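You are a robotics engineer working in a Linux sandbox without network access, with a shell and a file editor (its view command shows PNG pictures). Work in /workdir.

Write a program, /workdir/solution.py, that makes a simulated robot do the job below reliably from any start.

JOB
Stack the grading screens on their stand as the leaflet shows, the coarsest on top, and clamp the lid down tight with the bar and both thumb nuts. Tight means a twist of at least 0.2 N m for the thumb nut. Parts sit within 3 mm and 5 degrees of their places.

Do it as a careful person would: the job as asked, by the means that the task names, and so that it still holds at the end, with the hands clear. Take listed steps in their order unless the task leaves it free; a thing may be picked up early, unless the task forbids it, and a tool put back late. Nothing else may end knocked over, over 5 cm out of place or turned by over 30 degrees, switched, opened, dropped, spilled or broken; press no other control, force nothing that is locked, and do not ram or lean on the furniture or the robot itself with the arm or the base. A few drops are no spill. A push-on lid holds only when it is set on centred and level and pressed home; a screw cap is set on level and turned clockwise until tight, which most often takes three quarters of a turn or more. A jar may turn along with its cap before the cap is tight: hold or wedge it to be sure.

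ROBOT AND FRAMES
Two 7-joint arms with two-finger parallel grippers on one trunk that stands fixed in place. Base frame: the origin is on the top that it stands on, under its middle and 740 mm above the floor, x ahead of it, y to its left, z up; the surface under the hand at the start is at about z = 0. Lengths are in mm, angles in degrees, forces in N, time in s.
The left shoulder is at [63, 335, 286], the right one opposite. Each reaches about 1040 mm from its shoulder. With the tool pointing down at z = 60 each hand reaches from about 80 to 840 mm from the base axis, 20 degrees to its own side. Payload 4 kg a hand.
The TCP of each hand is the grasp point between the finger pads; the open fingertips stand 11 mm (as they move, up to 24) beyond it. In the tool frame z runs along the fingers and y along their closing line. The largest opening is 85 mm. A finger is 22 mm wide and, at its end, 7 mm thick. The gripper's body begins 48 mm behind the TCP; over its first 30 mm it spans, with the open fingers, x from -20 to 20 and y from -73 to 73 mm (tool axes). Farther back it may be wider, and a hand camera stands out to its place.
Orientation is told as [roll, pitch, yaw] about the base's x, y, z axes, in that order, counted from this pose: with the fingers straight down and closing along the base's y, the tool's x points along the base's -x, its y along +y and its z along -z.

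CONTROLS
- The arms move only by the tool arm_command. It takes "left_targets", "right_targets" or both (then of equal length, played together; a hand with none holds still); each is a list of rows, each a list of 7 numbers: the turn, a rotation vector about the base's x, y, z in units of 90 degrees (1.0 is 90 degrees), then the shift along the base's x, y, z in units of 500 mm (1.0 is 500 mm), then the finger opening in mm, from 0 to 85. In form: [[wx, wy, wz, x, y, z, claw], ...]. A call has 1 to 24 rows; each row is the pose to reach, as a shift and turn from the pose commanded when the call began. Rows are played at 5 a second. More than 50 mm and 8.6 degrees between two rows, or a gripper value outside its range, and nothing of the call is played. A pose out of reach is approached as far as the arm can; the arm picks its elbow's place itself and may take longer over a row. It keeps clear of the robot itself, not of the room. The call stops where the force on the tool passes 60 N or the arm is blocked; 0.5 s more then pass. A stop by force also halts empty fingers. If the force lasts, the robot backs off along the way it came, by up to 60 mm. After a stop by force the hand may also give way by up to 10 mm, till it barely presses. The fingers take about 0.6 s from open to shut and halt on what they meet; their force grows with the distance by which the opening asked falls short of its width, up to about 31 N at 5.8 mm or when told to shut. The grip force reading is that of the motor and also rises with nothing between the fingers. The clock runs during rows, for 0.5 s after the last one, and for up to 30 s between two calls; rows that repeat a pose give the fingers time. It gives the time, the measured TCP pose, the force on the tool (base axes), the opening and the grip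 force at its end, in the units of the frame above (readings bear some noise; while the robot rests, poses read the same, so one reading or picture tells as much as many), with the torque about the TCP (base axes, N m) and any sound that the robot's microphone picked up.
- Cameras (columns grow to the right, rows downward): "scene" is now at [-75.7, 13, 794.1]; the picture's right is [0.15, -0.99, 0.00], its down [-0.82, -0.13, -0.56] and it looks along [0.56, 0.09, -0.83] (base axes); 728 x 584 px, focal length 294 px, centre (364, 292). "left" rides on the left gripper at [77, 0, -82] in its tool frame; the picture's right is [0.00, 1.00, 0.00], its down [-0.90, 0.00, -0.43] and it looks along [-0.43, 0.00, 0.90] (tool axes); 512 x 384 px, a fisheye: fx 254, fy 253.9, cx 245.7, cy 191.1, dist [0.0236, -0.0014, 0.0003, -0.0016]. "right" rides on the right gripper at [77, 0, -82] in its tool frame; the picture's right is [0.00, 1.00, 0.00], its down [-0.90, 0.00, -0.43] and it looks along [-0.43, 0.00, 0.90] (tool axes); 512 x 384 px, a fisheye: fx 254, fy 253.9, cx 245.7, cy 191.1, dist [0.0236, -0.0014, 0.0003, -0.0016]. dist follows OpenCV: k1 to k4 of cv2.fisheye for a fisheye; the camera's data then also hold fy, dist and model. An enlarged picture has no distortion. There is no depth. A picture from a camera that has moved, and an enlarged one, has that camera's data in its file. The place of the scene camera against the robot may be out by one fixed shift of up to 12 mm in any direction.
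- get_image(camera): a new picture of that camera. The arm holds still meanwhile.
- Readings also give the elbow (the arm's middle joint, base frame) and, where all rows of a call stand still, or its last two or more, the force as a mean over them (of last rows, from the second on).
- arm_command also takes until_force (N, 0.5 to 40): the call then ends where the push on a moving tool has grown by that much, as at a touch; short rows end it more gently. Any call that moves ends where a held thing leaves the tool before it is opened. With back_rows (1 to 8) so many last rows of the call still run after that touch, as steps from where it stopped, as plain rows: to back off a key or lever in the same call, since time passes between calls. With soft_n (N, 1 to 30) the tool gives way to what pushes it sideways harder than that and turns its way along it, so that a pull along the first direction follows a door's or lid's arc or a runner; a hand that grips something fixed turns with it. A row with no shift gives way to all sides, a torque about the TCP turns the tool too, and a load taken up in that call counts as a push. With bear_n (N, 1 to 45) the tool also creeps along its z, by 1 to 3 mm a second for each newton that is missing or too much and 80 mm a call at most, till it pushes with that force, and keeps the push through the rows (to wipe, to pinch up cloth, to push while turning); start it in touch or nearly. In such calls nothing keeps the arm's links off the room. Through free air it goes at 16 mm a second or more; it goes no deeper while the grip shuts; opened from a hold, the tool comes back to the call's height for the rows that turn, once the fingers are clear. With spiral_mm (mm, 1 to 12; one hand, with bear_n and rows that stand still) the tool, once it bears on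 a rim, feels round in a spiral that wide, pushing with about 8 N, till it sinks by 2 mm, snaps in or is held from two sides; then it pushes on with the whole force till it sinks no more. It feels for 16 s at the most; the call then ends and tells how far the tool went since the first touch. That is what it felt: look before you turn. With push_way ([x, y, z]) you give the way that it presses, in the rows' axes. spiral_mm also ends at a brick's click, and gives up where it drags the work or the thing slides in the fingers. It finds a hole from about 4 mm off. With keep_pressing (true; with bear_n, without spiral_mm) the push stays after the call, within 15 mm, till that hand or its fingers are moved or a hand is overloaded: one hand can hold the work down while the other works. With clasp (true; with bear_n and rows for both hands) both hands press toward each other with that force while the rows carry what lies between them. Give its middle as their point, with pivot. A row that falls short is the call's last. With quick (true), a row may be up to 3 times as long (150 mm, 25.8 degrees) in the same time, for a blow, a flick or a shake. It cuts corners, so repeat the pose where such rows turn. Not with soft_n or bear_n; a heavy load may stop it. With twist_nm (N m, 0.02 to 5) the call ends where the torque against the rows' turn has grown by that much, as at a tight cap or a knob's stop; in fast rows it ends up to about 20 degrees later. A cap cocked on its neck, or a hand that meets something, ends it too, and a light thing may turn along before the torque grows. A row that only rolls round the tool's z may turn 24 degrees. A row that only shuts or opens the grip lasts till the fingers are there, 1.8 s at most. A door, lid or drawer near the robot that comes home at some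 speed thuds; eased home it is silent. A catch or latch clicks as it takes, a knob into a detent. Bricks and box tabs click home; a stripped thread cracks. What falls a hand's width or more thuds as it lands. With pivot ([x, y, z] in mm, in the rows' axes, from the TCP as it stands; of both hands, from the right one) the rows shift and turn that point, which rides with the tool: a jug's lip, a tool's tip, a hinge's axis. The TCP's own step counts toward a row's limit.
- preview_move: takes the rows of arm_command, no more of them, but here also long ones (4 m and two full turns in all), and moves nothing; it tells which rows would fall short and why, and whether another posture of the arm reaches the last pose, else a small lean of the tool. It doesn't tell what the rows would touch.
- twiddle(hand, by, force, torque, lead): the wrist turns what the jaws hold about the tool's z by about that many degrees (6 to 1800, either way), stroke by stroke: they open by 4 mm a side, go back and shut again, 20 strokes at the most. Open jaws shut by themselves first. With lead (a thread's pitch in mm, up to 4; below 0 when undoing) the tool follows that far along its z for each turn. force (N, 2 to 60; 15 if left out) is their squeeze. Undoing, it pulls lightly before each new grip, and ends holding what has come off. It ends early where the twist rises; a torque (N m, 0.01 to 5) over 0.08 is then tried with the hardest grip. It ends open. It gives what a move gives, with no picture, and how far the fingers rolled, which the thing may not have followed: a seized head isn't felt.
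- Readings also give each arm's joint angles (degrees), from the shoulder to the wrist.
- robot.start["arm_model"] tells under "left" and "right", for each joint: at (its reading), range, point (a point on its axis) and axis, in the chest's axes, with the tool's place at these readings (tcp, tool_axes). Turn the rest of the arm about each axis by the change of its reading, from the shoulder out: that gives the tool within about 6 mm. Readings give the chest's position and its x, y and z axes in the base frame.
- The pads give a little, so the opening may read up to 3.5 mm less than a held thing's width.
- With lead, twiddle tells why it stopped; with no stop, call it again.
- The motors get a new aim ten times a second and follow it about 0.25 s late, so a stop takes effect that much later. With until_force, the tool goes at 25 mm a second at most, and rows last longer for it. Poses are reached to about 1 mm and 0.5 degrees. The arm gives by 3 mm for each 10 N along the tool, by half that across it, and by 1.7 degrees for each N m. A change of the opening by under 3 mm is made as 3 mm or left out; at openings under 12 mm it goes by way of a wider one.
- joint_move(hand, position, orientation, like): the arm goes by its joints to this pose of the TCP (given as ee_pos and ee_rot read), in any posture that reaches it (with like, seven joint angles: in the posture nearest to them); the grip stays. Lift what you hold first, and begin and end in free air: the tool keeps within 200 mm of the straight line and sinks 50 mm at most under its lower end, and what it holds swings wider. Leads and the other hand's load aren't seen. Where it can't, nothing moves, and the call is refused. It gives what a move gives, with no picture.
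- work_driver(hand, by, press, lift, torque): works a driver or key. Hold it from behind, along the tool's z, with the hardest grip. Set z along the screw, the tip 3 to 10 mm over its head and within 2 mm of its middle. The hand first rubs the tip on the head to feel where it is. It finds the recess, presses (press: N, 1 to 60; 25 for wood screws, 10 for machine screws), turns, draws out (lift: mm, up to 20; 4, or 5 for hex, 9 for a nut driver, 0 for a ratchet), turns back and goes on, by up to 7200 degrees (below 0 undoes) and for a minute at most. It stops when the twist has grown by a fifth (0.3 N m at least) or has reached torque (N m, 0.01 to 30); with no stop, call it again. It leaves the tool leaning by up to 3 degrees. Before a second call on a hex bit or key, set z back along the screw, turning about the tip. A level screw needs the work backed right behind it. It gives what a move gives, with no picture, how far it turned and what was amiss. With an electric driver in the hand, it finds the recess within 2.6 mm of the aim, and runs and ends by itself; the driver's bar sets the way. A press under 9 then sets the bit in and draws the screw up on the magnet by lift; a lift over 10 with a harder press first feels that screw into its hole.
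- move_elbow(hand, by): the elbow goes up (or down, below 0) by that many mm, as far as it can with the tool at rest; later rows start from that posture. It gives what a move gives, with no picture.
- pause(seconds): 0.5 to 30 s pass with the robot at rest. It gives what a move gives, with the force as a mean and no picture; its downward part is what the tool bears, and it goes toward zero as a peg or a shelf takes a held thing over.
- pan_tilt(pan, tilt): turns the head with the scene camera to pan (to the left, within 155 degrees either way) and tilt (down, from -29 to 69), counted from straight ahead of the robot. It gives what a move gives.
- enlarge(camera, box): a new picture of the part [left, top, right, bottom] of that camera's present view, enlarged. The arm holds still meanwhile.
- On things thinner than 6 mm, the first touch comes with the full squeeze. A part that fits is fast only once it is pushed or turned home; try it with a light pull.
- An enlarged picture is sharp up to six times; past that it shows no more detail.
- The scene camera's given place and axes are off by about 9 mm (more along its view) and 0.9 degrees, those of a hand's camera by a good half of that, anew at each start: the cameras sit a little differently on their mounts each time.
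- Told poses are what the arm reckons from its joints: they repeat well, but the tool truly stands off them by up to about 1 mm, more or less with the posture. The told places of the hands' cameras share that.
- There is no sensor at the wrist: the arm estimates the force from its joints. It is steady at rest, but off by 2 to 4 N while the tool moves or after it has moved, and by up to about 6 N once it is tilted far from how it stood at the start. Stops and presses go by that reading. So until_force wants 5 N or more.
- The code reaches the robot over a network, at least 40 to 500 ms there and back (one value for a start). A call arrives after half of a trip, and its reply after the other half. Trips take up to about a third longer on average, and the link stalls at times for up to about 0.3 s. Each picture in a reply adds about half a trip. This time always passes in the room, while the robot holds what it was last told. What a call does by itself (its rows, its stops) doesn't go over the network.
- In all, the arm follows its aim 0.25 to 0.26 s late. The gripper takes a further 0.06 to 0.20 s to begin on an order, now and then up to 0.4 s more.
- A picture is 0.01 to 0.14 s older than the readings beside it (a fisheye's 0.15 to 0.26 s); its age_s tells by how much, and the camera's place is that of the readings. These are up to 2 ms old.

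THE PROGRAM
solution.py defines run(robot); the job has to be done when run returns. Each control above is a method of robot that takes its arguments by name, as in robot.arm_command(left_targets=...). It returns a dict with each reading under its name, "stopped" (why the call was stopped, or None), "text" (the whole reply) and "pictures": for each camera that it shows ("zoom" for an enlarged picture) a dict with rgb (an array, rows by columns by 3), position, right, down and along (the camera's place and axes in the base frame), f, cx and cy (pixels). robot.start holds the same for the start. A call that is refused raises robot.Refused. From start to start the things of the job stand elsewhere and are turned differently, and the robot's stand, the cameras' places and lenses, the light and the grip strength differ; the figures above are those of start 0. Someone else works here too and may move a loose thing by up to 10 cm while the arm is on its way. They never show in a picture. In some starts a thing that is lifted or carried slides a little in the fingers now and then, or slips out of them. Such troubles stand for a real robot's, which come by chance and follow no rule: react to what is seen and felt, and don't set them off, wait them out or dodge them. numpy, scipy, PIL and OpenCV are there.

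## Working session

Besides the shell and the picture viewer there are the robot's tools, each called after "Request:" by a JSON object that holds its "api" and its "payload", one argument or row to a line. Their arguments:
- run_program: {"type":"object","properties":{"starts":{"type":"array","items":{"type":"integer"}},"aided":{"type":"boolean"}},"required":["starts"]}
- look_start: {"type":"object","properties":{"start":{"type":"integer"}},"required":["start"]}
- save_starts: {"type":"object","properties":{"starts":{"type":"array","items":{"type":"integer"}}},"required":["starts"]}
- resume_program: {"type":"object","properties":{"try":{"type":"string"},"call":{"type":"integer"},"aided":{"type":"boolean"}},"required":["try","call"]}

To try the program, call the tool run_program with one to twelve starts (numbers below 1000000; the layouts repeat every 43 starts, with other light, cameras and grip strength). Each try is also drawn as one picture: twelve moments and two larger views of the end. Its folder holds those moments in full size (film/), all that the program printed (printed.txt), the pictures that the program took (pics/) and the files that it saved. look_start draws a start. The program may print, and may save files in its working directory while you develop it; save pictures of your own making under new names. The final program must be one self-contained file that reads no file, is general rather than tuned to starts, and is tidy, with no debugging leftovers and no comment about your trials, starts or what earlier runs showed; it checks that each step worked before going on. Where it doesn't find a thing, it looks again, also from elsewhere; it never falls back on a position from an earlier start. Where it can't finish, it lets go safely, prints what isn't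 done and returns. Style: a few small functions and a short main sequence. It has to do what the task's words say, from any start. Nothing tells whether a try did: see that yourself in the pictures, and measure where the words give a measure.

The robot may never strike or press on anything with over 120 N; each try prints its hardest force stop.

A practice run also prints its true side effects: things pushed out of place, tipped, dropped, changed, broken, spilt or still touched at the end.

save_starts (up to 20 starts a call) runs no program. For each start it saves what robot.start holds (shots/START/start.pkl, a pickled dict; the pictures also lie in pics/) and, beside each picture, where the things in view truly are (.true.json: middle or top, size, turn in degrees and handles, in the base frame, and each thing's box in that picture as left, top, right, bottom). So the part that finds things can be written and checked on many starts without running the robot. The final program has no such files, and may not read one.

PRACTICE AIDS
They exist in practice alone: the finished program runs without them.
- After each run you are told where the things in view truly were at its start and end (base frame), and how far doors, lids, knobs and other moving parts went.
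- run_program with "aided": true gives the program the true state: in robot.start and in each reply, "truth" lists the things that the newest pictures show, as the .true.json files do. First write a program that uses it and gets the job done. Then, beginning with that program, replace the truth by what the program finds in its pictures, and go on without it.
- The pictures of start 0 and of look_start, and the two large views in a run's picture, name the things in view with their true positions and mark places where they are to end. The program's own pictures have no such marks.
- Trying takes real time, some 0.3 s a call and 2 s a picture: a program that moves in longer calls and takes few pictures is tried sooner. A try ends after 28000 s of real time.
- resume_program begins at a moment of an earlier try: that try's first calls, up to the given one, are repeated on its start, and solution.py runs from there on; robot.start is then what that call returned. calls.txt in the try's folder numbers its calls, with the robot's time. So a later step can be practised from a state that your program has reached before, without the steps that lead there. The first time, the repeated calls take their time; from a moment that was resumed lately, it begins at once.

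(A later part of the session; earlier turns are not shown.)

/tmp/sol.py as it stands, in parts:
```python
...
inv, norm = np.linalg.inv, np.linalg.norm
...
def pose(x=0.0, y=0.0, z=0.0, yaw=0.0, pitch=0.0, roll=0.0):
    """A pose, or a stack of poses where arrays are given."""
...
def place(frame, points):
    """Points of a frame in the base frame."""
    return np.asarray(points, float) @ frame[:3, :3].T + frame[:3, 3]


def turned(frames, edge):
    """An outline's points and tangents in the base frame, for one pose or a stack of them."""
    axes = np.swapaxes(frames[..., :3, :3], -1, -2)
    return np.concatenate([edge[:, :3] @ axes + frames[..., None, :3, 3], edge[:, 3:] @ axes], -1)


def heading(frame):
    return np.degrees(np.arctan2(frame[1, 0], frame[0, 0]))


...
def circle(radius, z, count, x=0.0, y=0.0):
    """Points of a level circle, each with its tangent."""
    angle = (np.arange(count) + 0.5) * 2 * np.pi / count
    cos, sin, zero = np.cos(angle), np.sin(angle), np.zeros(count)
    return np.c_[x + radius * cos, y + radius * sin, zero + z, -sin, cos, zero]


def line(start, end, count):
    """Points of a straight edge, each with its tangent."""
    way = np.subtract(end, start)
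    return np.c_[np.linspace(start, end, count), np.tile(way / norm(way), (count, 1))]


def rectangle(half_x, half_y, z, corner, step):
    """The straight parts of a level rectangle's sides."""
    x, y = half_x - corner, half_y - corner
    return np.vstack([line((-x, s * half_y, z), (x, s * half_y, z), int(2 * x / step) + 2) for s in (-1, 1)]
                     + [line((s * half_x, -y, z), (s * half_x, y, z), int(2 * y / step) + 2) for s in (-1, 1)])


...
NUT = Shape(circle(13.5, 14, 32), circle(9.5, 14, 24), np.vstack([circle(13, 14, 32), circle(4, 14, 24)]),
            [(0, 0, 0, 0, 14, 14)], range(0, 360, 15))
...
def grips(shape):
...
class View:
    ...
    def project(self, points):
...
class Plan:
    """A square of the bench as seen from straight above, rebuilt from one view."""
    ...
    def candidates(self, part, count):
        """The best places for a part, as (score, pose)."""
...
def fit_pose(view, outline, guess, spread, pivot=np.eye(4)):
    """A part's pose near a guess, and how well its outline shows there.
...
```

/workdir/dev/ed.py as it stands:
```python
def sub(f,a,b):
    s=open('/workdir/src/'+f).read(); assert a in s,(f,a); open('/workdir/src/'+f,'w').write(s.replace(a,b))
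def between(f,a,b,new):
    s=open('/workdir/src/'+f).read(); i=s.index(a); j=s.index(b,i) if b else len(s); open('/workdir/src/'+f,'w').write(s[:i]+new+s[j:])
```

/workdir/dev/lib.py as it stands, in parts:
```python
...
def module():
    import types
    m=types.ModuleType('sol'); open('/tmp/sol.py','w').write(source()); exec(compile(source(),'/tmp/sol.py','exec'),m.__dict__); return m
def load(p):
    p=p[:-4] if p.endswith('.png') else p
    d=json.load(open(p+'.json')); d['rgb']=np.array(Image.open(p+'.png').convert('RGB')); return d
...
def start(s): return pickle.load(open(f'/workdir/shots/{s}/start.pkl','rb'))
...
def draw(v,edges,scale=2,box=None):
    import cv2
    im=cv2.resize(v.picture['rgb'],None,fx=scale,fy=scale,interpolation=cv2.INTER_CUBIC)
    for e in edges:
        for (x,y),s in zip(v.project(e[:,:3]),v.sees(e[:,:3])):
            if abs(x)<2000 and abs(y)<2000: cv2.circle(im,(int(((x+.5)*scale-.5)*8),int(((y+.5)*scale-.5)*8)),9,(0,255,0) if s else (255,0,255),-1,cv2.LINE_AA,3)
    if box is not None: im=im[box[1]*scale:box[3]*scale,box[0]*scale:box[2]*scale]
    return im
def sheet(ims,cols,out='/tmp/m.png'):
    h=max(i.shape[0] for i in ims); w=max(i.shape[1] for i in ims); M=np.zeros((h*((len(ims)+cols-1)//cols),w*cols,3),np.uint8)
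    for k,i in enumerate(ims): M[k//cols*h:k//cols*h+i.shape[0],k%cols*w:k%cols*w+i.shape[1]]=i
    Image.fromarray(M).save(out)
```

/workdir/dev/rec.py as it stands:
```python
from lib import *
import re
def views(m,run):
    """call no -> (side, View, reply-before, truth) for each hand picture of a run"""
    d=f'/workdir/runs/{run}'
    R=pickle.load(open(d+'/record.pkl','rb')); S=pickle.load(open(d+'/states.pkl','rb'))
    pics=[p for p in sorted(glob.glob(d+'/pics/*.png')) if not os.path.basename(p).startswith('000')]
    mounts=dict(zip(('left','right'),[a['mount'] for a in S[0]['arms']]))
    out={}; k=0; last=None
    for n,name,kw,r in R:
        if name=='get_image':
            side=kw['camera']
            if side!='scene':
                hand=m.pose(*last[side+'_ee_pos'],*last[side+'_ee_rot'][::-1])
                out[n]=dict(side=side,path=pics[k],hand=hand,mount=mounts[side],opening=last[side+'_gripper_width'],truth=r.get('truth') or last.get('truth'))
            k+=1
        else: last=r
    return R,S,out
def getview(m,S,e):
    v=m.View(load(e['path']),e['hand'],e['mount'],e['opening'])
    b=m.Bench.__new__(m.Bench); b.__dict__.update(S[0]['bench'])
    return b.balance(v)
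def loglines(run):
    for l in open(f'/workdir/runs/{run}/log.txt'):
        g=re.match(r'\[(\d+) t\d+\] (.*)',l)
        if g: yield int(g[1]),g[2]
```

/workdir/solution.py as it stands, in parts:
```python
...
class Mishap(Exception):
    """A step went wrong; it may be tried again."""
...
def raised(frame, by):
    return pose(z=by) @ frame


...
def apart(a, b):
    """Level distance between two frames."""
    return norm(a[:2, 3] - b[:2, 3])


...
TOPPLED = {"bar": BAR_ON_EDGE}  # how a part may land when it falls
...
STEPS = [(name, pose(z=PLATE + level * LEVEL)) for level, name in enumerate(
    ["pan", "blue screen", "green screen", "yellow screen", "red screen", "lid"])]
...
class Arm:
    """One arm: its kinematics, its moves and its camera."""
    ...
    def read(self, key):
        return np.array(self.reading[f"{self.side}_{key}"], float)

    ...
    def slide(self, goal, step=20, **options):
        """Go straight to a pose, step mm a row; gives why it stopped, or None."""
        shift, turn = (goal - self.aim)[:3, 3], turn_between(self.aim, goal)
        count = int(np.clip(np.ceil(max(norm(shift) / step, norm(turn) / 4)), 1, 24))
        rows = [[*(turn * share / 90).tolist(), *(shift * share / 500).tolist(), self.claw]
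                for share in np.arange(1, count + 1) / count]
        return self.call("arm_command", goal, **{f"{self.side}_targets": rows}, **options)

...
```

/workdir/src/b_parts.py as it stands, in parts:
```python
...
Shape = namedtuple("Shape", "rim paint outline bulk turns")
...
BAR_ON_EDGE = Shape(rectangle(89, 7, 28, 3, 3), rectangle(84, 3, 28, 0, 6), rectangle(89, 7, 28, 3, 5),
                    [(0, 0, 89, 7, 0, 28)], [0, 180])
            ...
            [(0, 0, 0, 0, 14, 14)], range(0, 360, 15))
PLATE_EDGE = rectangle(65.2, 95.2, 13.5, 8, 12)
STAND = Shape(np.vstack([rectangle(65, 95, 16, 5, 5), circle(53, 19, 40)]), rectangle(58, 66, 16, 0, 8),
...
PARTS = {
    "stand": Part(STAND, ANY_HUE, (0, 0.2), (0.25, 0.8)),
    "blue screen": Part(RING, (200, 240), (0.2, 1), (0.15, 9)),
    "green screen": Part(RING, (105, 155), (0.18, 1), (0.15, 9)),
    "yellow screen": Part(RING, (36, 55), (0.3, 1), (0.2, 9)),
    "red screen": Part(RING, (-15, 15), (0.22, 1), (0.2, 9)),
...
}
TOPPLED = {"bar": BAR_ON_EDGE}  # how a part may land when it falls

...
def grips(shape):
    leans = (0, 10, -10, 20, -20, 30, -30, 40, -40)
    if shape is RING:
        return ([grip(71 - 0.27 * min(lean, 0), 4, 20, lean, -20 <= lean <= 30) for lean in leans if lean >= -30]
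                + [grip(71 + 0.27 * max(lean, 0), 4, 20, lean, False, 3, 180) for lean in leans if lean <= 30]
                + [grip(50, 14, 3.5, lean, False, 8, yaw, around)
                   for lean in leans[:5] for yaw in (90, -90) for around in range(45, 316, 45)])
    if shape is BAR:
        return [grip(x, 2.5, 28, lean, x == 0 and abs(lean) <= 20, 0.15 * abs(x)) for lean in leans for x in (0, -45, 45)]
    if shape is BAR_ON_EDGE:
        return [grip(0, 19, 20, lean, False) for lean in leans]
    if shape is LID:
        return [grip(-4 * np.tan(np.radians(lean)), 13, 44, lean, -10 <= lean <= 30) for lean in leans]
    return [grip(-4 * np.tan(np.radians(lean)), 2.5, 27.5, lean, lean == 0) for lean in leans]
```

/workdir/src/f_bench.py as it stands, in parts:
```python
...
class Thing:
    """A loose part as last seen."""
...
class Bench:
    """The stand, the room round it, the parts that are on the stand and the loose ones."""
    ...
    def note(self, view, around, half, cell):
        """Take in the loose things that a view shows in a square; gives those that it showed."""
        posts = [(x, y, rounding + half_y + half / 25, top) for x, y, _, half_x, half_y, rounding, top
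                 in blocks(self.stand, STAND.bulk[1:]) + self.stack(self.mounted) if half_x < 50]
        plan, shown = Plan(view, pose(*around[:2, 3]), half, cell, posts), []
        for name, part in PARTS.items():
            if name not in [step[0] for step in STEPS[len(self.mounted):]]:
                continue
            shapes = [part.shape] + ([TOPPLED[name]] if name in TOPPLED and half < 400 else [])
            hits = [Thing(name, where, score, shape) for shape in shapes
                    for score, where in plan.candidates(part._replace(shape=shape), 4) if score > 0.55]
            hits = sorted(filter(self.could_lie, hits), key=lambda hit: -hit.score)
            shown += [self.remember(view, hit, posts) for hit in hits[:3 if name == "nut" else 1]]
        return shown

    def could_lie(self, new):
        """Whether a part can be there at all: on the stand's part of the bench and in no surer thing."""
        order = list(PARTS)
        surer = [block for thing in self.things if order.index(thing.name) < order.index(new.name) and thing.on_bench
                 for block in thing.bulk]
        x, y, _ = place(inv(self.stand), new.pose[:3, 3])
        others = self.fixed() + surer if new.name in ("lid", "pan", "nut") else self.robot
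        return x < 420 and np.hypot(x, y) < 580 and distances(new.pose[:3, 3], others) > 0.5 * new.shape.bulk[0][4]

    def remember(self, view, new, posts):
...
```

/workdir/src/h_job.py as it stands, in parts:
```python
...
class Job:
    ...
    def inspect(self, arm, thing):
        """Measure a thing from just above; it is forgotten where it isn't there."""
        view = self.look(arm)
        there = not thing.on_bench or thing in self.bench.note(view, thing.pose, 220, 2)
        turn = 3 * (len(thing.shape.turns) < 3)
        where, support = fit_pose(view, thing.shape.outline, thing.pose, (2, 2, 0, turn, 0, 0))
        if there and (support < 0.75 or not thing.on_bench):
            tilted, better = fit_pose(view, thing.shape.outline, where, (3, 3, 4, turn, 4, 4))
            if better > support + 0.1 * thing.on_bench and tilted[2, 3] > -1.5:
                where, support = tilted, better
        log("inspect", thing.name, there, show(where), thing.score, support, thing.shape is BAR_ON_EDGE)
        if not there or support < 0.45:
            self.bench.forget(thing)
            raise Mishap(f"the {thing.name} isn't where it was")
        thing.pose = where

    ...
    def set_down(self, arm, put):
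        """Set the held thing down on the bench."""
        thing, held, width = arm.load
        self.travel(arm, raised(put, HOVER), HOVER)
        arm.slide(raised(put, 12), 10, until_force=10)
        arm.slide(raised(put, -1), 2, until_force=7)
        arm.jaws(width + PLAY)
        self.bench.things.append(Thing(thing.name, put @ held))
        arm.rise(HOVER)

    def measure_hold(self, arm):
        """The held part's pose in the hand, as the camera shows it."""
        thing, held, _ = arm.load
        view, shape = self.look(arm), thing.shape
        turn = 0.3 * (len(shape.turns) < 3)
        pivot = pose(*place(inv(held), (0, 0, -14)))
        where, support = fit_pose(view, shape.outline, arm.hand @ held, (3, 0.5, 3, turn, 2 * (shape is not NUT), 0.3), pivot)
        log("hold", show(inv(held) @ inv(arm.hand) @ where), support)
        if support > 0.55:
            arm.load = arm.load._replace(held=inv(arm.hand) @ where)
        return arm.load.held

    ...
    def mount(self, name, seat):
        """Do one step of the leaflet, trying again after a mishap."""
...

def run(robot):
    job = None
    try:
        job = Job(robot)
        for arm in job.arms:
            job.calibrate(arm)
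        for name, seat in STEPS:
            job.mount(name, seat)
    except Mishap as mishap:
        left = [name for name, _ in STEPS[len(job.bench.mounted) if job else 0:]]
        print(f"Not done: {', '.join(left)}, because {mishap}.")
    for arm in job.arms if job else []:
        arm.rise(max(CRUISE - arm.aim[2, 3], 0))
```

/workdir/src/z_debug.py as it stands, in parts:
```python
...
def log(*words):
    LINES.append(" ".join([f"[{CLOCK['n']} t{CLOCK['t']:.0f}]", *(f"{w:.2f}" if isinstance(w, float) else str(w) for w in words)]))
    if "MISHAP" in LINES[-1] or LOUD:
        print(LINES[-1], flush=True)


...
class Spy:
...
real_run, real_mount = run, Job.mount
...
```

```bash
cd /workdir; cat > /tmp/a.py <<'E'
import sys; sys.path.insert(0,'/workdir/dev')
from rec import *
import cv2
m=module()
ims=[]
for s,n,tr in ((4,324,(-.2,.1,-4.1)),(12,280,(1.5,.3,-2.1)),(6,292,(.1,.1,-2)),(14,256,(.7,.1,0))):
    R,S,V=views(m,f'018_start{s}'); e=V[n]; v=getview(m,S,e); held=m.inv(m.grips(m.NUT)[0].frame)
    c=v.project(m.place(e['hand']@held,[0,0,10])).round().astype(int); box=(c[0]-40,c[1]-36,c[0]+40,c[1]+44)
    w,sup=m.fit_pose(v,m.NUT.outline,e['hand']@held,(.05,.5,3,0,0,0))
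    ims+=[(draw(v,[],5,box),draw(v,[m.turned(e['hand']@held@m.pose(*tr),m.NUT.outline)],5,box),draw(v,[m.turned(w,m.NUT.outline)],5,box))]
sheet([i[k] for k in range(3) for i in ims],4)
E
python /tmp/a.py
```

```text
(no output)
```

View /tmp/m.png

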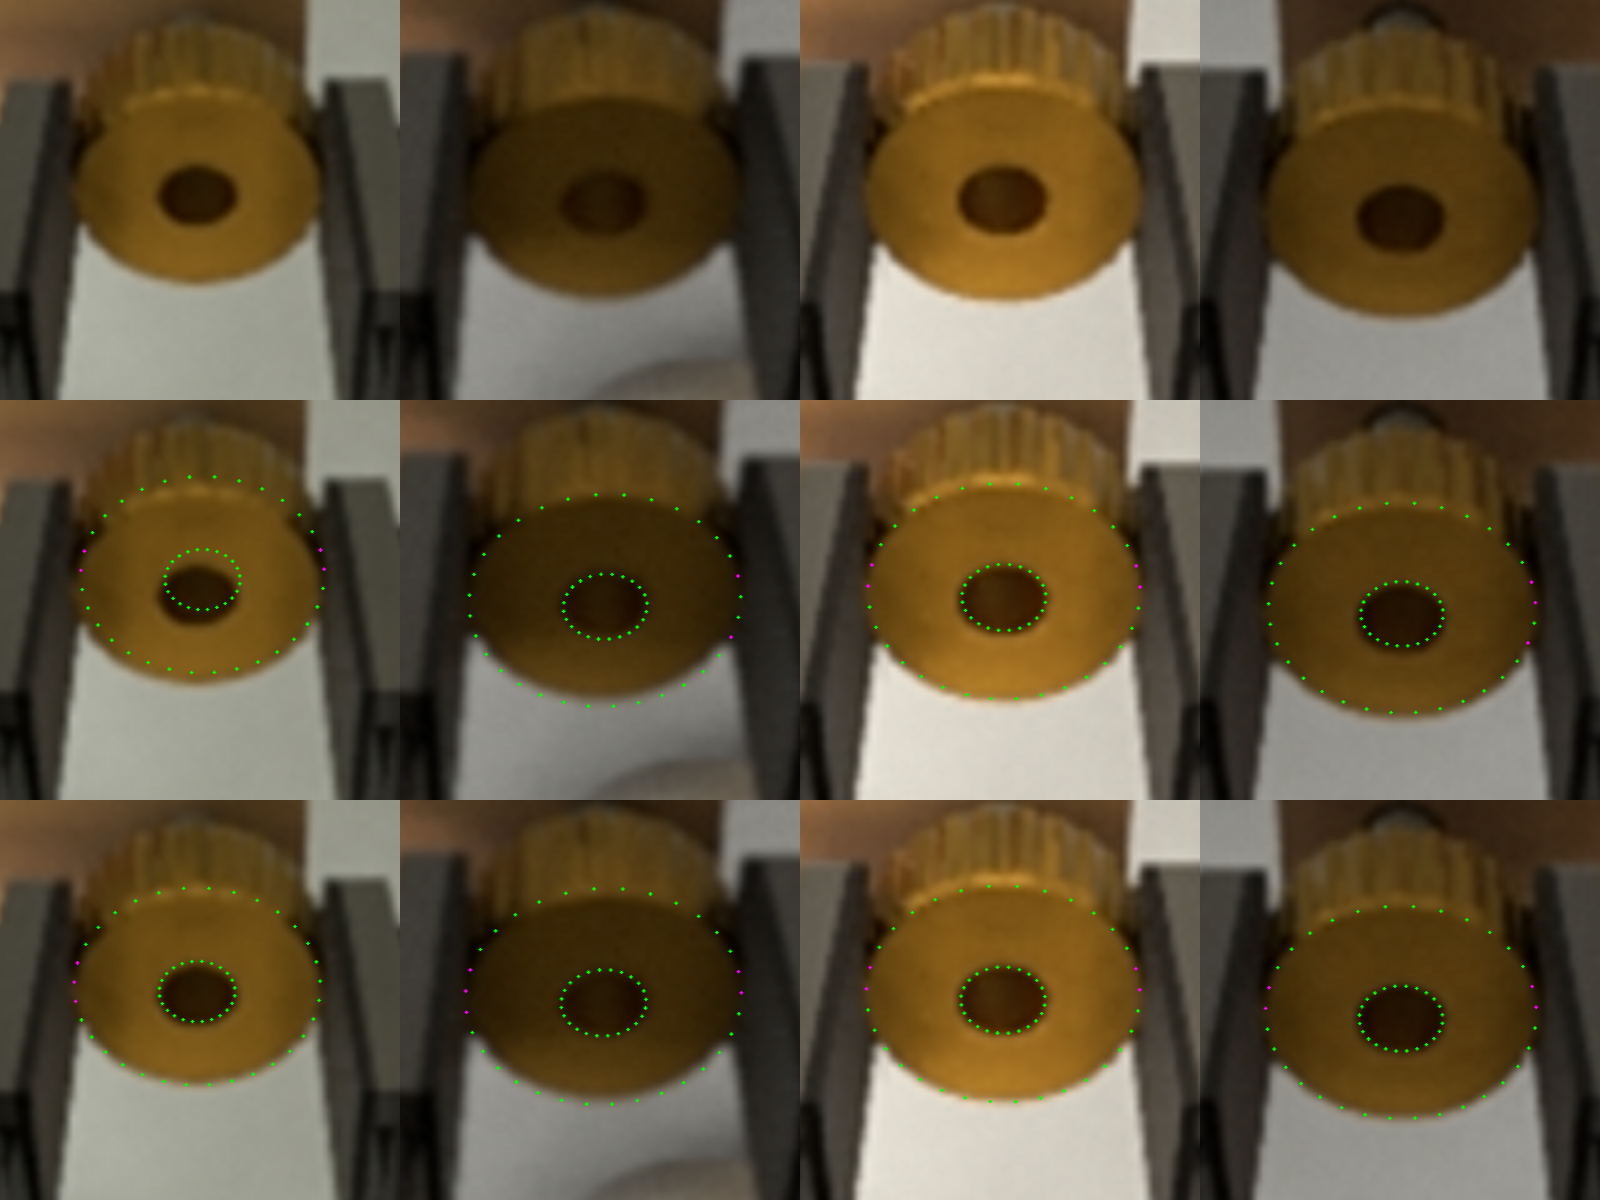

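```bash
cd /workdir; cp -r src /tmp/src_v3; cat > /tmp/e.py <<'E'
import sys; sys.path.insert(0,'/workdir/dev')
from ed import *
sub('b_parts.py','''PLATE_EDGE = rect''','''NUT_ON_RIM = Shape(rectangle(13, 7, 23, 2, 2), rectangle(8, 3.5, 23, 0, 3),
                   np.vstack([turned(pose(0, y, 13.5, roll=90), circle(13.3, 0, 36)[:18]) for y in (-6.8, 6.8)]),
                   [(0, 0, 14, 7, 0, 27)], [0, 180])
PLATE_EDGE = rect''')
sub('b_parts.py','''TOPPLED = {"bar": BAR_ON_EDGE}''','''TOPPLED = {"bar": BAR_ON_EDGE, "nut": NUT_ON_RIM}''')
sub('b_parts.py','''    if shape is BAR_ON_EDGE:''','''    if shape is BAR_ON_EDGE or shape is NUT_ON_RIM:''')
E
python /tmp/e.py; cat > /tmp/a.py <<'E'
import sys; sys.path.insert(0,'/workdir/dev')
from rec import *
m=module(); ims=[]
for s in (12,4,3,5,7,9,14):
    run=f'018_start{s}'; R,S,V=views(m,run); cnt=0
    for n,l in loglines(run):
        if l.startswith('inspect nut'):
            e=V[n]; v=getview(m,S,e)
            xy=np.array(l.split('(')[1].split()[:2],float)
            nuts=[t for t in e['truth'] if t['name']=='thumb nut']
            if not nuts: continue
            t=min(nuts,key=lambda t:np.hypot(*(t['centre'][:2]-xy))); c=np.array(t['centre'])
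            if np.hypot(*(c[:2]-xy))>40: continue
            cnt+=1
            if cnt>7: break
            plan=m.Plan(v,m.pose(*c[:2]),60,2); out=[]; eds=[]
            for sh in (m.NUT,m.NUT_ON_RIM):
                sc,w=plan.candidates(m.PARTS['nut']._replace(shape=sh),1)[0]
                w2,sup=m.fit_pose(v,sh.outline,w,(2,2,0,3*(sh is not m.NUT),0,0))
                out.append(f'{sc:.2f} {sup:.2f} d{m.norm(w2[:2,3]-c[:2]):.1f} y{m.heading(w2):.0f}'); eds.append(m.turned(w2,sh.outline))
            print(s,n,c.round(),round(t['yaw']),t.get('tilt'),'|',*out,sep='  ')
            if c[2]>10:
                p=v.project(c).round().astype(int); ims.append(draw(v,eds[1:],4,(p[0]-30,p[1]-30,p[0]+30,p[1]+30)))
sheet(ims,5)
E
python /tmp/a.py
```

```text
12  224  [387. -77.   7.]  89  0  |  0.93 0.91 d0.7 y-0  0.41 0.32 d9.4 y120
12  268  [ 157. -561.    7.]  85  0  |  0.96 0.69 d0.8 y-0  0.45 0.27 d3.5 y111
12  303  [ 449. -305.   14.]  -89  90  |  0.58 0.60 d2.2 y-0  0.71 0.87 d1.1 y94
12  313  [ 452. -324.   14.]  97  90  |  0.58 0.41 d1.2 y0  0.75 0.91 d0.7 y99
12  323  [ 452. -324.   14.]  97  90  |  0.52 0.54 d2.5 y-0  0.73 0.79 d0.7 y98
12  330  [ 452. -324.   14.]  97  90  |  0.55 0.44 d3.3 y0  0.70 0.91 d0.8 y98
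12  337  [ 452. -324.   14.]  97  90  |  0.52 0.49 d2.8 y-0  0.72 0.84 d0.4 y97
4  266  [ 358. -402.    7.]  -166  0  |  0.93 0.95 d1.6 y0  0.41 0.54 d1.8 y161
4  311  [211. 282.   7.]  155  0  |  0.97 0.84 d0.9 y-0  0.45 0.53 d1.1 y-1
4  366  [ 531. -153.   14.]  -2  90  |  0.26 0.21 d47.9 y-0  0.62 0.72 d15.7 y-2
4  406  [ 531. -153.   14.]  -2  90  |  0.27 0.30 d46.5 y0  0.65 0.70 d15.2 y-2
3  217  [ 590. -499.    7.]  39  0  |  0.98 0.84 d0.3 y0  0.43 0.49 d2.6 y57
3  260  [ 369. -377.    7.]  45  0  |  0.94 0.99 d0.5 y0  0.39 0.43 d2.6 y111
3  263  [ 369. -377.    7.]  45  0  |  0.91 0.88 d0.4 y0  0.43 0.47 d3.4 y-0
5  214  [484. 196.   7.]  156  0  |  0.92 0.95 d0.7 y-0  0.44 0.50 d11.9 y136
5  224  [ 388. -332.    7.]  53  0  |  0.84 0.88 d1.3 y0  0.41 0.51 d11.4 y44
5  270  [485. 195.   7.]  146  0  |  0.83 0.92 d0.8 y-0  0.40 0.59 d2.9 y100
7  203  [ 480. -193.    7.]  -133  0  |  0.90 0.96 d0.6 y-0  0.42 0.43 d12.9 y174
7  246  [ 909. -506.    7.]  -148  0  |  0.95 0.56 d1.2 y-0  0.42 0.55 d5.2 y61
7  260  [ 761. -441.    7.]  121  0  |  0.94 0.97 d0.3 y0  0.40 0.50 d2.3 y148
9  228  [363. 220.   7.]  71  0  |  0.95 0.93 d1.3 y-0  0.35 0.45 d3.6 y108
9  271  [469. -82.   7.]  -136  0  |  0.92 1.00 d0.5 y0  0.43 0.55 d2.1 y78
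14  244  [407. 148.   7.]  171  0  |  0.93 0.99 d0.4 y-0  0.42 0.49 d11.1 y106
14  288  [ 319. -158.    7.]  103  0  |  0.92 0.74 d0.6 y-0  0.44 0.41 d1.8 y19
14  295  [ 319. -158.    7.]  103  0  |  0.97 0.84 d1.0 y-0  0.42 0.47 d10.9 y133
14  301  [ 319. -158.    7.]  103  0  |  0.94 0.84 d0.8 y0  0.39 0.46 d4.2 y65
```

View /tmp/m.png

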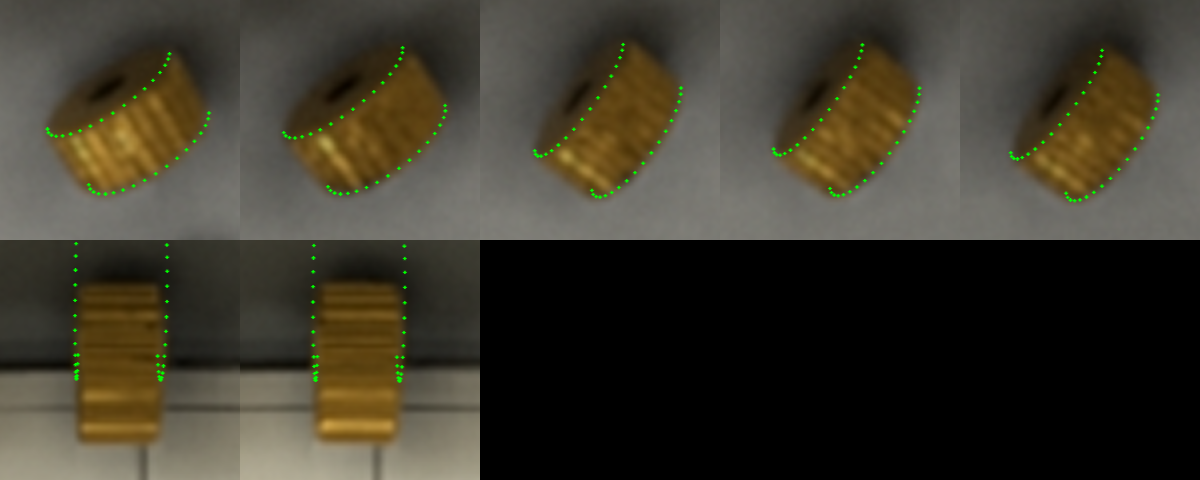

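```bash
cd /workdir; cat > /tmp/e.py <<'E'
import sys; sys.path.insert(0,'/workdir/dev')
from ed import *
between('b_parts.py','NUT_ON_RIM = ','PLATE_EDGE = rect','''WHEEL_ENDS = np.vstack([line((x, -5, 13.5), (x, 5, 13.5), 7) for x in (-14.5, 14.5)])
NUT_ON_RIM = Shape(np.vstack([WHEEL_ENDS] + [line((-9, y, 24), (9, y, 24), 10) for y in (-7, 7)]),
                   rectangle(11, 4.5, 13.5, 0, 3),
                   np.vstack([WHEEL_ENDS] + [turned(pose(0, y, 13.5, roll=90), circle(13.3, 0, 36)[:18]) for y in (-7, 7)]),
                   [(0, 0, 14, 7, 0, 27)], [0, 180])
''')
E
python /tmp/e.py; python /tmp/a.py | cut -c1-120
```

```text
12  224  [387. -77.   7.]  89  0  |  0.93 0.91 d0.7 y-0  0.63 0.44 d1.8 y-4
12  268  [ 157. -561.    7.]  85  0  |  0.96 0.69 d0.8 y-0  0.54 0.49 d1.8 y-0
12  303  [ 449. -305.   14.]  -89  90  |  0.58 0.60 d2.2 y-0  0.76 0.86 d0.5 y92
12  313  [ 452. -324.   14.]  97  90  |  0.58 0.41 d1.2 y0  0.81 0.83 d0.5 y97
12  323  [ 452. -324.   14.]  97  90  |  0.52 0.54 d2.5 y-0  0.73 0.86 d0.4 y97
12  330  [ 452. -324.   14.]  97  90  |  0.55 0.44 d3.3 y0  0.71 0.84 d0.4 y97
12  337  [ 452. -324.   14.]  97  90  |  0.52 0.49 d2.8 y-0  0.70 0.80 d0.2 y95
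4  266  [ 358. -402.    7.]  -166  0  |  0.93 0.95 d1.6 y0  0.57 0.46 d2.5 y73
4  311  [211. 282.   7.]  155  0  |  0.97 0.84 d0.9 y-0  0.50 0.46 d0.9 y1
4  366  [ 531. -153.   14.]  -2  90  |  0.26 0.21 d47.9 y-0  0.63 0.88 d4.8 y177
4  406  [ 531. -153.   14.]  -2  90  |  0.27 0.30 d46.5 y0  0.64 0.76 d6.0 y178
3  217  [ 590. -499.    7.]  39  0  |  0.98 0.84 d0.3 y0  0.56 0.44 d1.6 y-3
3  260  [ 369. -377.    7.]  45  0  |  0.94 0.99 d0.5 y0  0.57 0.47 d2.2 y1
3  263  [ 369. -377.    7.]  45  0  |  0.91 0.88 d0.4 y0  0.56 0.53 d2.4 y-1
5  214  [484. 196.   7.]  156  0  |  0.92 0.95 d0.7 y-0  0.59 0.49 d1.2 y5
5  224  [ 388. -332.    7.]  53  0  |  0.84 0.88 d1.3 y0  0.51 0.40 d1.5 y72
5  270  [485. 195.   7.]  146  0  |  0.83 0.92 d0.8 y-0  0.51 0.43 d1.4 y163
7  203  [ 480. -193.    7.]  -133  0  |  0.90 0.96 d0.6 y-0  0.52 0.51 d1.7 y3
7  246  [ 909. -506.    7.]  -148  0  |  0.95 0.56 d1.2 y-0  0.57 0.45 d3.3 y73
7  260  [ 761. -441.    7.]  121  0  |  0.94 0.97 d0.3 y0  0.58 0.47 d2.5 y1
9  228  [363. 220.   7.]  71  0  |  0.95 0.93 d1.3 y-0  0.41 0.44 d3.4 y79
9  271  [469. -82.   7.]  -136  0  |  0.92 1.00 d0.5 y0  0.55 0.41 d1.2 y0
14  244  [407. 148.   7.]  171  0  |  0.93 0.99 d0.4 y-0  0.56 0.41 d1.8 y70
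14  288  [ 319. -158.    7.]  103  0  |  0.92 0.74 d0.6 y-0  0.55 0.49 d2.0 y111
14  295  [ 319. -158.    7.]  103  0  |  0.97 0.84 d1.0 y-0  0.53 0.45 d1.6 y-3
14  301  [ 319. -158.    7.]  103  0  |  0.94 0.84 d0.8 y0  0.56 0.46 d1.6 y1
```

```bash
cd /workdir; cat > /tmp/e.py <<'E'
import sys; sys.path.insert(0,'/workdir/dev')
from ed import *
between('f_bench.py','''        for name, part in PARTS.items():
            if name not in''','''    def could_lie''','''        wanted = [name for name, _ in STEPS[len(self.mounted):]]
        for name in filter(wanted.count, PARTS):
            part = PARTS[name]
            shapes = [part.shape] + ([TOPPLED[name]] if name in TOPPLED and name == wanted[0] and half < 400 else [])
            hits = [Thing(name, where, score, shape) for shape in shapes
                    for score, where in plan.candidates(part._replace(shape=shape), 4) if score > 0.55]
            hits = sorted(filter(self.could_lie, hits), key=lambda hit: -hit.score)
            hits = [hit for k, hit in enumerate(hits) if all(apart(hit.pose, other.pose) > 24 for other in hits[:k])]
            shown += [self.remember(view, hit, posts) for hit in hits[:3 if name == "nut" else 1]]
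        return shown

''')
between('h_job.py','''        if there and (support < 0.75''','''        log("inspect"''','''        if not thing.on_bench or (there and support < 0.55 and thing.name != "nut"):
            lean = 4 * (thing.name != "nut")
            tilted, better = fit_pose(view, thing.shape.outline, where, (3, 3, 4, turn, lean, lean))
            if better > support + 0.15 * thing.on_bench and tilted[2, 3] > -1.5:
                where, support = tilted, better
''')
sub('h_job.py','thing.shape is BAR_ON_EDGE)','thing.shape is not PARTS[thing.name].shape and "TOPPLED")')
sub('h_job.py','''        where, support = fit_pose(view, shape.outline, arm.hand @ held, (3, 0.5, 3, turn, 2 * (shape is not NUT), 0.3), pivot)
''','''        spread = (0.1, 0.5, 3, 0, 0, 0) if shape is NUT else (3, 0.5, 3, turn, 2, 0.3)
        where, support = fit_pose(view, shape.outline, arm.hand @ held, spread, pivot)
''')
sub('h_job.py','''        arm.slide(raised(put, 12), 10, until_force=10)
''','''        if arm.slide(raised(put, 14), 10, until_force=10):
            raise Mishap(f"something lies where the {thing.name} was to be put")
''')
E
python /tmp/e.py
cat >> src/z_debug.py <<'E'
E
python - <<'E'
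import sys; sys.path.insert(0,'/workdir/dev')
from ed import *
sub('z_debug.py','''def run(robot):
    import pickle, traceback
    spy = Spy(robot)
    try:
        real_run(spy)
''','''RESUME = None


def resumed(robot):
    import pickle
    folder = "/workdir/runs/" + RESUME[0]
    state, now = pickle.load(open(folder + "/states.pkl", "rb"))[RESUME[1]], robot.start
    robot.start = pickle.load(open(folder + "/start.pkl", "rb"))
    job = Job.__new__(Job)
    job.robot, job.arms, job.brought = robot, [Arm(robot, "left"), Arm(robot, "right")], None
    for arm, kept in zip(job.arms, state["arms"]):
        arm.reading = now
        arm.__dict__.update(kept)
        if len(RESUME) > 2:
            arm.aim, arm.claw = arm.hand, round(float(arm.read("gripper_width")))
    job.bench = bench = Bench.__new__(Bench)
    bench.__dict__.update(state["bench"], mounted=STEPS[:RESUME[1]], felt=[], things=[Thing(*t) for t in state["things"]])
    if len(RESUME) > 2:
        bench.things = []
    return job


def experiment(job):
    for name, seat in STEPS[len(job.bench.mounted):]:
        job.mount(name, seat)


def run(robot):
    import pickle, traceback
    spy = Spy(robot)
    try:
        experiment(resumed(spy)) if RESUME else real_run(spy)
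''')
E
cat > dev/build.sh <<'E'
#!/bin/bash
# build.sh [extra file]
cd /workdir; cat src/*.py $1 > solution.py; python -c "import solution"
E
chmod +x dev/build.sh; python - <<'E'
import pickle
for s in (12,4,6): print(s,{k:v['call'] for k,v in pickle.load(open(f'/workdir/runs/018_start{s}/states.pkl','rb')).items()})
E
sed -n 286,304p runs/018_start12/calls.txt | cut -c1-150; grep -n "MISHAP" runs/018_start12/log.txt | head -3
```

```text
12 {0: 39, 1: 63, 2: 87, 3: 111, 4: 144, 5: 169, 6: 195, 7: 219, 8: 262}
4 {0: 40, 1: 83, 2: 116, 3: 139, 4: 186, 5: 209, 6: 235, 7: 262, 8: 307}
6 {0: 40, 1: 62, 2: 86, 3: 112, 4: 136, 5: 159, 6: 185, 7: 227, 8: 272}
286 853.6 s joint_move
287 855.0 s pause
288 855.3 s get_image
289 855.9 s get_image
290 862.3 s joint_move
291 863.6 s pause
292 864.0 s get_image
293 867.4 s joint_move
294 868.8 s pause
295 869.1 s get_image
296 880.0 s joint_move
297 881.4 s pause
298 881.7 s get_image
299 883.2 s arm_command
300 889.8 s joint_move
301 892.6 s joint_move
302 893.9 s pause
303 894.2 s get_image
304 895.7 s arm_command
34:[118 t314] MISHAP yellow screen: the yellow screen slipped out of the fingers
90:[288 t855] MISHAP nut: the nut doesn't sit on the stand
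95:[307 t903] MISHAP nut: the nut slipped out of the fingers
```

```bash
cd /workdir; echo 'RESUME, LOUD = ("018_start12", 8, "mid"), True' > /tmp/x.py; dev/build.sh /tmp/x.py
```

```text
(no output)
```

Request:
{"api": "resume_program", "payload": {
  "try": "018_start12",
  "call": 298,
  "aided": true
}}

```text
start 12: the program ran to its end; ended at 1646 s after 113 calls; force stops 0; side effects: none; picture: runs/019_start12/film.png
truly, at the start (base frame, mm): catch pan middle [403.0, -396.0, 16.0], turned -108.0 degrees; blue grading screen middle [173.0, -46.0, 16.0], turned 78.0 degrees; green grading screen middle [346.0, -564.0, 16.0], turned 109.0 degrees; yellow grading screen middle [497.0, 0.0, 16.0], turned 174.0 degrees; red grading screen middle [226.0, -391.0, 16.0], turned 166.0 degrees; screen lid middle [301.0, 137.0, 12.0], turned 161.0 degrees; clamp bar middle [511.0, -157.0, 7.0], turned 36.0 degrees; thumb nut middle [387.0, -77.0, 7.0], turned 89.0 degrees; thumb nut middle [157.0, -561.0, 7.0], turned 85.0 degrees; grading leaflet middle [640.0, -450.0, 133.0], turned -90.0 degrees; worn ring burr middle [646.0, 270.0, 11.0], turned -90.0 degrees
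truly, at the end (base frame, mm): catch pan middle [329.0, -210.0, 32.0], turned -90.0 degrees; blue grading screen middle [329.0, -210.0, 58.0], turned -90.0 degrees; green grading screen middle [328.0, -210.0, 84.0], turned -90.0 degrees; yellow grading screen middle [329.0, -210.0, 110.0], turned -90.0 degrees; red grading screen middle [328.0, -210.0, 136.0], turned -90.0 degrees; screen lid middle [346.0, -210.0, 158.0], turned -124.0 degrees; clamp bar middle [346.0, -210.0, 177.0], turned 90.0 degrees; thumb nut middle [346.0, -136.0, 191.0], turned -9.0 degrees; thumb nut middle [346.0, -284.0, 191.0], turned -91.0 degrees; scrap tray middle [306.0, 290.0, 11.0], turned -90.0 degrees; grading leaflet middle [640.0, -450.0, 133.0], turned -90.0 degrees; burr nut middle [276.0, 470.0, 7.0], turned -90.0 degrees; hopper lid middle [466.0, 430.0, 14.0], turned -90.0 degrees
 0.0) 0.65 0.89 TOPPLED
[29 t969] take nut right True 0.00 (468.7 -303.8 25.4 | 47.1 -0.0 0.0) (346.4 -284.3 208.5 | -180.0 -0.1 -0.1)
[34 t978] inspect nut True (475.9 -310.9 0.0 | -0.0 -0.0 0.0) 0.91 0.88 False
[34 t978] take nut right True 0.00 (475.9 -310.9 25.4 | 30.0 -0.0 0.0) (346.4 -284.3 208.5 | -180.0 -0.1 -0.1)
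[37 t983] inspect nut True (476.2 -310.7 0.0 | -0.0 0.0 0.0) 0.92 0.84 False
[40 t991] gripped 28.10 (-0.1 0.2 -0.1 | 0.0 -0.0 -0.1)
[41 t992]   STOP arm_command stopped in row 5 (right hand): the held thing left the tool; the commanded pose is now the measured one
[41 t992] MISHAP nut: the nut slipped out of the fingers
[43 t995] take nut right True 0.00 (476.7 -311.2 25.4 | 30.0 0.0 0.0) (346.4 -284.3 208.5 | -180.0 -0.1 -0.1)
[47 t999] inspect nut True (474.7 -310.1 0.0 | 0.0 0.0 0.0) 0.92 0.93 False
[50 t1007] gripped 28.10 (-0.4 -0.1 -0.0 | -0.0 -0.1 -0.1)
[55 t1020] hold (0.0 0.2 -0.8 | 0.0 0.0 -0.0) 0.87
[59 t1025] hold (0.0 0.0 0.0 | 0.0 0.0 -0.0) 0.93
[61 t1029] down (0.1 -0.3 6.1 | -0.3 0.1 -0.1) -1.90 [0.7 0.  0.4]
[62 t1091] twiddle None 860.00 (346.3 -283.6 214.1 | 39.4 -0.2 -0.2) [  12.4    4.3    3.7  121.1   -0.2   54.3 -149.3]
[67 t1103] check nut True (0.0 -0.1 0.9 | 0.0 0.0 0.0) 0.87
[69 t1169] twiddle None 870.00 (347.0 -285.0 208.6 | 29.7 -0.3 0.0) [  16.     4.8    8.   121.8   -1.    53.2 -157.7]
[74 t1182] check nut True (0.0 0.1 0.6 | 0.0 0.0 -0.0) 0.82
[76 t1248] twiddle None 870.00 (345.6 -284.4 208.2 | 29.3 -0.1 -0.1) [  17.     4.7    8.8  121.9   -0.8   53.3 -158.5]
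[81 t1261] check nut True (0.0 0.1 1.7 | -0.0 0.0 -0.0) 0.81
[83 t1327] twiddle None 870.00 (345.5 -283.9 209.9 | 29.7 -0.2 -0.5) [  16.8    4.4    8.   121.9   -0.3   53.4 -158.9]
[88 t1340] check nut True (0.0 -0.0 2.0 | -0.0 0.0 0.0) 0.81
[90 t1406] twiddle None 870.00 (345.7 -284.4 210.2 | 30.0 -0.2 -0.4) [  16.9    4.4    8.4  121.8   -0.4   53.6 -158.3]
[95 t1419] check nut True (0.0 0.1 1.5 | 0.0 0.0 -0.0) 0.86
[97 t1485] twiddle None 870.00 (344.9 -284.5 209.1 | 29.9 -0.6 -0.3) [  16.7    4.2    8.3  122.3   -0.7   52.9 -158.1]
[102 t1498] check nut True (-0.0 0.0 1.2 | 0.0 0.0 -0.0) 0.86
[104 t1564] twiddle None 870.00 (344.7 -284.1 209.2 | 30.2 -0.5 -0.3) [  16.6    4.2    8.1  122.2   -0.6   53.  -158. ]
[109 t1577] check nut True (0.0 -0.1 1.5 | -0.0 0.0 0.0) 0.72
[111 t1643] twiddle None 870.00 (345.3 -285.3 209.1 | 29.6 -0.2 0.0) [  16.9    4.6    8.9  121.9   -1.    53.4 -157.8]
Not done: a nut is on its stud but doesn't get tight.
```

```bash
cd /workdir; head -14 runs/019_start12/log.txt | cut -c1-200; python - <<'E'
import pickle
R=pickle.load(open('/workdir/runs/019_start12/record.pkl','rb')); last=None
for n,name,kw,r in R[:70]:
    for t in r.get('truth',[]) or []:
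        if t['name']=='thumb nut' and t['centre'][1]<-200:
            c={k:v for k,v in t.items() if k not in('box',)}
            if c!=last: print(n,name,c); last=c
E
```

```text
[0 t0] STEP 8 nut
[16 t938] take nut right True 0.00 (448.8 -305.1 25.4 | 135.0 0.0 0.0) (346.4 -284.3 208.5 | -180.0 -0.1 -0.1)
[20 t948] inspect nut True (448.9 -305.1 -0.0 | 93.2 -0.0 -0.0) 0.67 0.87 TOPPLED
[20 t948] take nut right False -7.50 (448.9 -305.1 42.5 | 93.2 -0.0 -0.0) False
[25 t958] inspect nut True (448.3 -304.5 0.0 | 92.1 -0.0 0.0) 0.65 0.89 TOPPLED
[29 t969] take nut right True 0.00 (468.7 -303.8 25.4 | 47.1 -0.0 0.0) (346.4 -284.3 208.5 | -180.0 -0.1 -0.1)
[34 t978] inspect nut True (475.9 -310.9 0.0 | -0.0 -0.0 0.0) 0.91 0.88 False
[34 t978] take nut right True 0.00 (475.9 -310.9 25.4 | 30.0 -0.0 0.0) (346.4 -284.3 208.5 | -180.0 -0.1 -0.1)
[37 t983] inspect nut True (476.2 -310.7 0.0 | -0.0 0.0 0.0) 0.92 0.84 False
[40 t991] gripped 28.10 (-0.1 0.2 -0.1 | 0.0 -0.0 -0.1)
[41 t992]   STOP arm_command stopped in row 5 (right hand): the held thing left the tool; the commanded pose is now the measured one
[41 t992] MISHAP nut: the nut slipped out of the fingers
[43 t995] take nut right True 0.00 (476.7 -311.2 25.4 | 30.0 0.0 0.0) (346.4 -284.3 208.5 | -180.0 -0.1 -0.1)
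[47 t999] inspect nut True (474.7 -310.1 0.0 | 0.0 0.0 0.0) 0.92 0.93 False
1 get_image {'name': 'thumb nut', 'centre': [449.0, -305.0, 14.0], 'size': [27.0, 27.0, 14.0], 'yaw': -89.0, 'tilt': 90, 'foot_top_z': [-3.0, 31.0]}
40 arm_command {'name': 'thumb nut', 'centre': [477.0, -310.0, 7.0], 'size': [27.0, 27.0, 14.0], 'yaw': -136.0, 'tilt': 180, 'foot_top_z': [0.0, 14.0]}
41 arm_command {'name': 'thumb nut', 'centre': [476.0, -310.0, 7.0], 'size': [27.0, 27.0, 14.0], 'yaw': -137.0, 'tilt': 180, 'foot_top_z': [0.0, 14.0]}
50 arm_command {'name': 'thumb nut', 'centre': [475.0, -310.0, 7.0], 'size': [27.0, 27.0, 14.0], 'yaw': -137.0, 'tilt': 180, 'foot_top_z': [0.0, 14.0]}
51 arm_command {'name': 'thumb nut', 'centre': [475.0, -310.0, 88.0], 'size': [27.0, 27.0, 14.0], 'yaw': -137.0, 'tilt': 180, 'foot_top_z': [81.0, 95.0]}
52 joint_move {'name': 'thumb nut', 'centre': [347.0, -284.0, 281.0], 'size': [27.0, 27.0, 14.0], 'yaw': 13.0, 'tilt': 180, 'foot_top_z': [274.0, 288.0]}
53 joint_move {'name': 'thumb nut', 'centre': [346.0, -284.0, 233.0], 'size': [27.0, 27.0, 14.0], 'yaw': 12.0, 'tilt': 180, 'foot_top_z': [226.0, 240.0]}
56 arm_command {'name': 'thumb nut', 'centre': [346.0, -284.0, 234.0], 'size': [27.0, 27.0, 14.0], 'yaw': 12.0, 'tilt': 180, 'foot_top_z': [227.0, 241.0]}
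57 arm_command {'name': 'thumb nut', 'centre': [346.0, -284.0, 211.0], 'size': [27.0, 27.0, 14.0], 'yaw': 12.0, 'tilt': 180, 'foot_top_z': [204.0, 218.0]}
60 arm_command {'name': 'thumb nut', 'centre': [346.0, -284.0, 207.0], 'size': [27.0, 27.0, 14.0], 'yaw': 12.0, 'tilt': 180, 'foot_top_z': [200.0, 214.0]}
61 arm_command {'name': 'thumb nut', 'centre': [346.0, -284.0, 197.0], 'size': [27.0, 27.0, 14.0], 'yaw': 12.0, 'tilt': 180, 'foot_top_z': [190.0, 204.0]}
62 twiddle {'name': 'thumb nut', 'centre': [347.0, -283.0, 191.0], 'size': [27.0, 27.0, 14.0], 'yaw': -129.0, 'tilt': 180, 'foot_top_z': [184.0, 198.0]}
69 twiddle {'name': 'thumb nut', 'centre': [346.0, -284.0, 191.0], 'size': [27.0, 27.0, 14.0], 'yaw': 88.0, 'tilt': 180, 'foot_top_z': [184.0, 198.0]}
```

```bash
cd /workdir; cat > /tmp/a.py <<'E'
import sys; sys.path.insert(0,'/workdir/dev')
from rec import *
import rec
m=module(); ims=[]
R,S,V=views(m,'018_start12')
import shutil
if not os.path.exists('/workdir/runs/019_start12/s_fixed'):
    pickle.dump(S,open('/workdir/runs/019_start12/states.pkl','wb'))
def crop(v,c,h):
    p=v.project(np.array(c,float)).round().astype(int); return draw(v,[],300//(2*h),(p[0]-h,p[1]-h,p[0]+h,p[1]+h))
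for n in (224,268): 
    e=V[n]; v=getview(m,S,e); ims.append(crop(v,{224:(387,-77,14),268:(157,-561,14)}[n],30))
for n in (232,236):
    e=V[n]; v=getview(m,S,e); ims.append(crop(v,m.place(e['hand'],(0,0,-12)),37))
pics=[p for p in sorted(glob.glob('/workdir/runs/019_start12/pics/*.png'))]
print([os.path.basename(p) for p in pics][:24])
R2=pickle.load(open('/workdir/runs/019_start12/record.pkl','rb'))
print([(n,kw['camera']) for n,name,kw,r in R2 if name=='get_image'])
pickle.dump(ims,open('/tmp/ims.pkl','wb'))
E
python /tmp/a.py; for r in 014_start1 014_start17 014_start2 015_start1 016_start1 017_start2; do python - <<E
import pickle
try:
    R=pickle.load(open('/workdir/runs/$r/record.pkl','rb')); seen=[]
    for n,name,kw,r in R:
        for t in r.get('truth',[]) or []:
            k=(t['name'],round(t.get('tilt',0)/30)*30)
            if k[1] and k not in seen and 'leaf' not in k[0]: seen.append(k); print('$r',n,t['name'],t['tilt'],t['centre'])
except Exception as e: print('$r',e)
E
done
```

```text
['343_right.png', '344_scene.png', '347_left.png', '350_left.png', '353_left.png', '356_right.png', '360_right.png', '364_right.png', '369_right.png', '378_right.png', '381_right.png', '392_right.png', '400_right.png', '404_right.png', '413_right.png', '421_right.png', '429_right.png', '437_right.png', '445_right.png', '453_right.png', '461_right.png']
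[(1, 'scene'), (4, 'left'), (7, 'left'), (10, 'left'), (13, 'right'), (16, 'right'), (20, 'right'), (25, 'right'), (34, 'right'), (37, 'right'), (47, 'right'), (55, 'right'), (59, 'right'), (67, 'right'), (74, 'right'), (81, 'right'), (88, 'right'), (95, 'right'), (102, 'right'), (109, 'right')]
014_start17 462 thumb nut 180 [458.0, 125.0, 7.0]
014_start17 897 thumb nut 90 [580.0, 16.0, 14.0]
015_start1 [Errno 2] No such file or directory: '/workdir/runs/015_start1/record.pkl'
016_start1 [Errno 2] No such file or directory: '/workdir/runs/016_start1/record.pkl'
017_start2 [Errno 2] No such file or directory: '/workdir/runs/017_start2/record.pkl'
```

```bash
cd /workdir; cat > /tmp/a.py <<'E'
import sys; sys.path.insert(0,'/workdir/dev')
from lib import *
import cv2
ims=pickle.load(open('/tmp/ims.pkl','rb'))
for p,c,h in (('378',None,30),('392',None,30),('400',None,37),('404',None,37)):
    d=load(f'/workdir/runs/019_start12/pics/{p}_right.png'); rgb=d['rgb']
    hsv=cv2.cvtColor(rgb,cv2.COLOR_RGB2HSV); mask=((hsv[...,0]>17)&(hsv[...,0]<30)&(hsv[...,1]>130)).astype(np.float32); mask[:,:190]=0; mask[:,320:]=0; mask[:60]=0
    b=cv2.blur(mask,(h,h)); y,x=np.unravel_index(b.argmax(),b.shape)
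    ims.append(cv2.resize(rgb[y-h:y+h,x-h:x+h],None,fx=300//(2*h),fy=300//(2*h),interpolation=cv2.INTER_CUBIC))
sheet([np.uint8(np.clip(i*1.6,0,255)) for i in ims],4)
E
python /tmp/a.py; grep -n "MISHAP\|slip" runs/014_start17/printed.txt | head -12 | cut -c1-200
```

```text
35:[135 t328] MISHAP yellow screen: the yellow screen slipped out of the fingers
93:[325 t1192] MISHAP nut: the nut doesn't get tight
116:[390 t1340] MISHAP nut: the nut doesn't go on
149:[489 t2062] MISHAP nut: the nut doesn't get tight
170:[548 t2199] MISHAP nut: the nut doesn't go on
189:[603 t2348] MISHAP nut: the nut doesn't go on
208:[658 t2498] MISHAP nut: the nut doesn't go on
227:[714 t2650] MISHAP nut: the nut doesn't go on
246:[769 t2799] MISHAP nut: the nut doesn't go on
265:[825 t2951] MISHAP nut: the nut doesn't go on
285:[880 t3090] MISHAP nut: the nut doesn't go on
290:[897 t3132] MISHAP nut: the nut slipped out of the fingers
```

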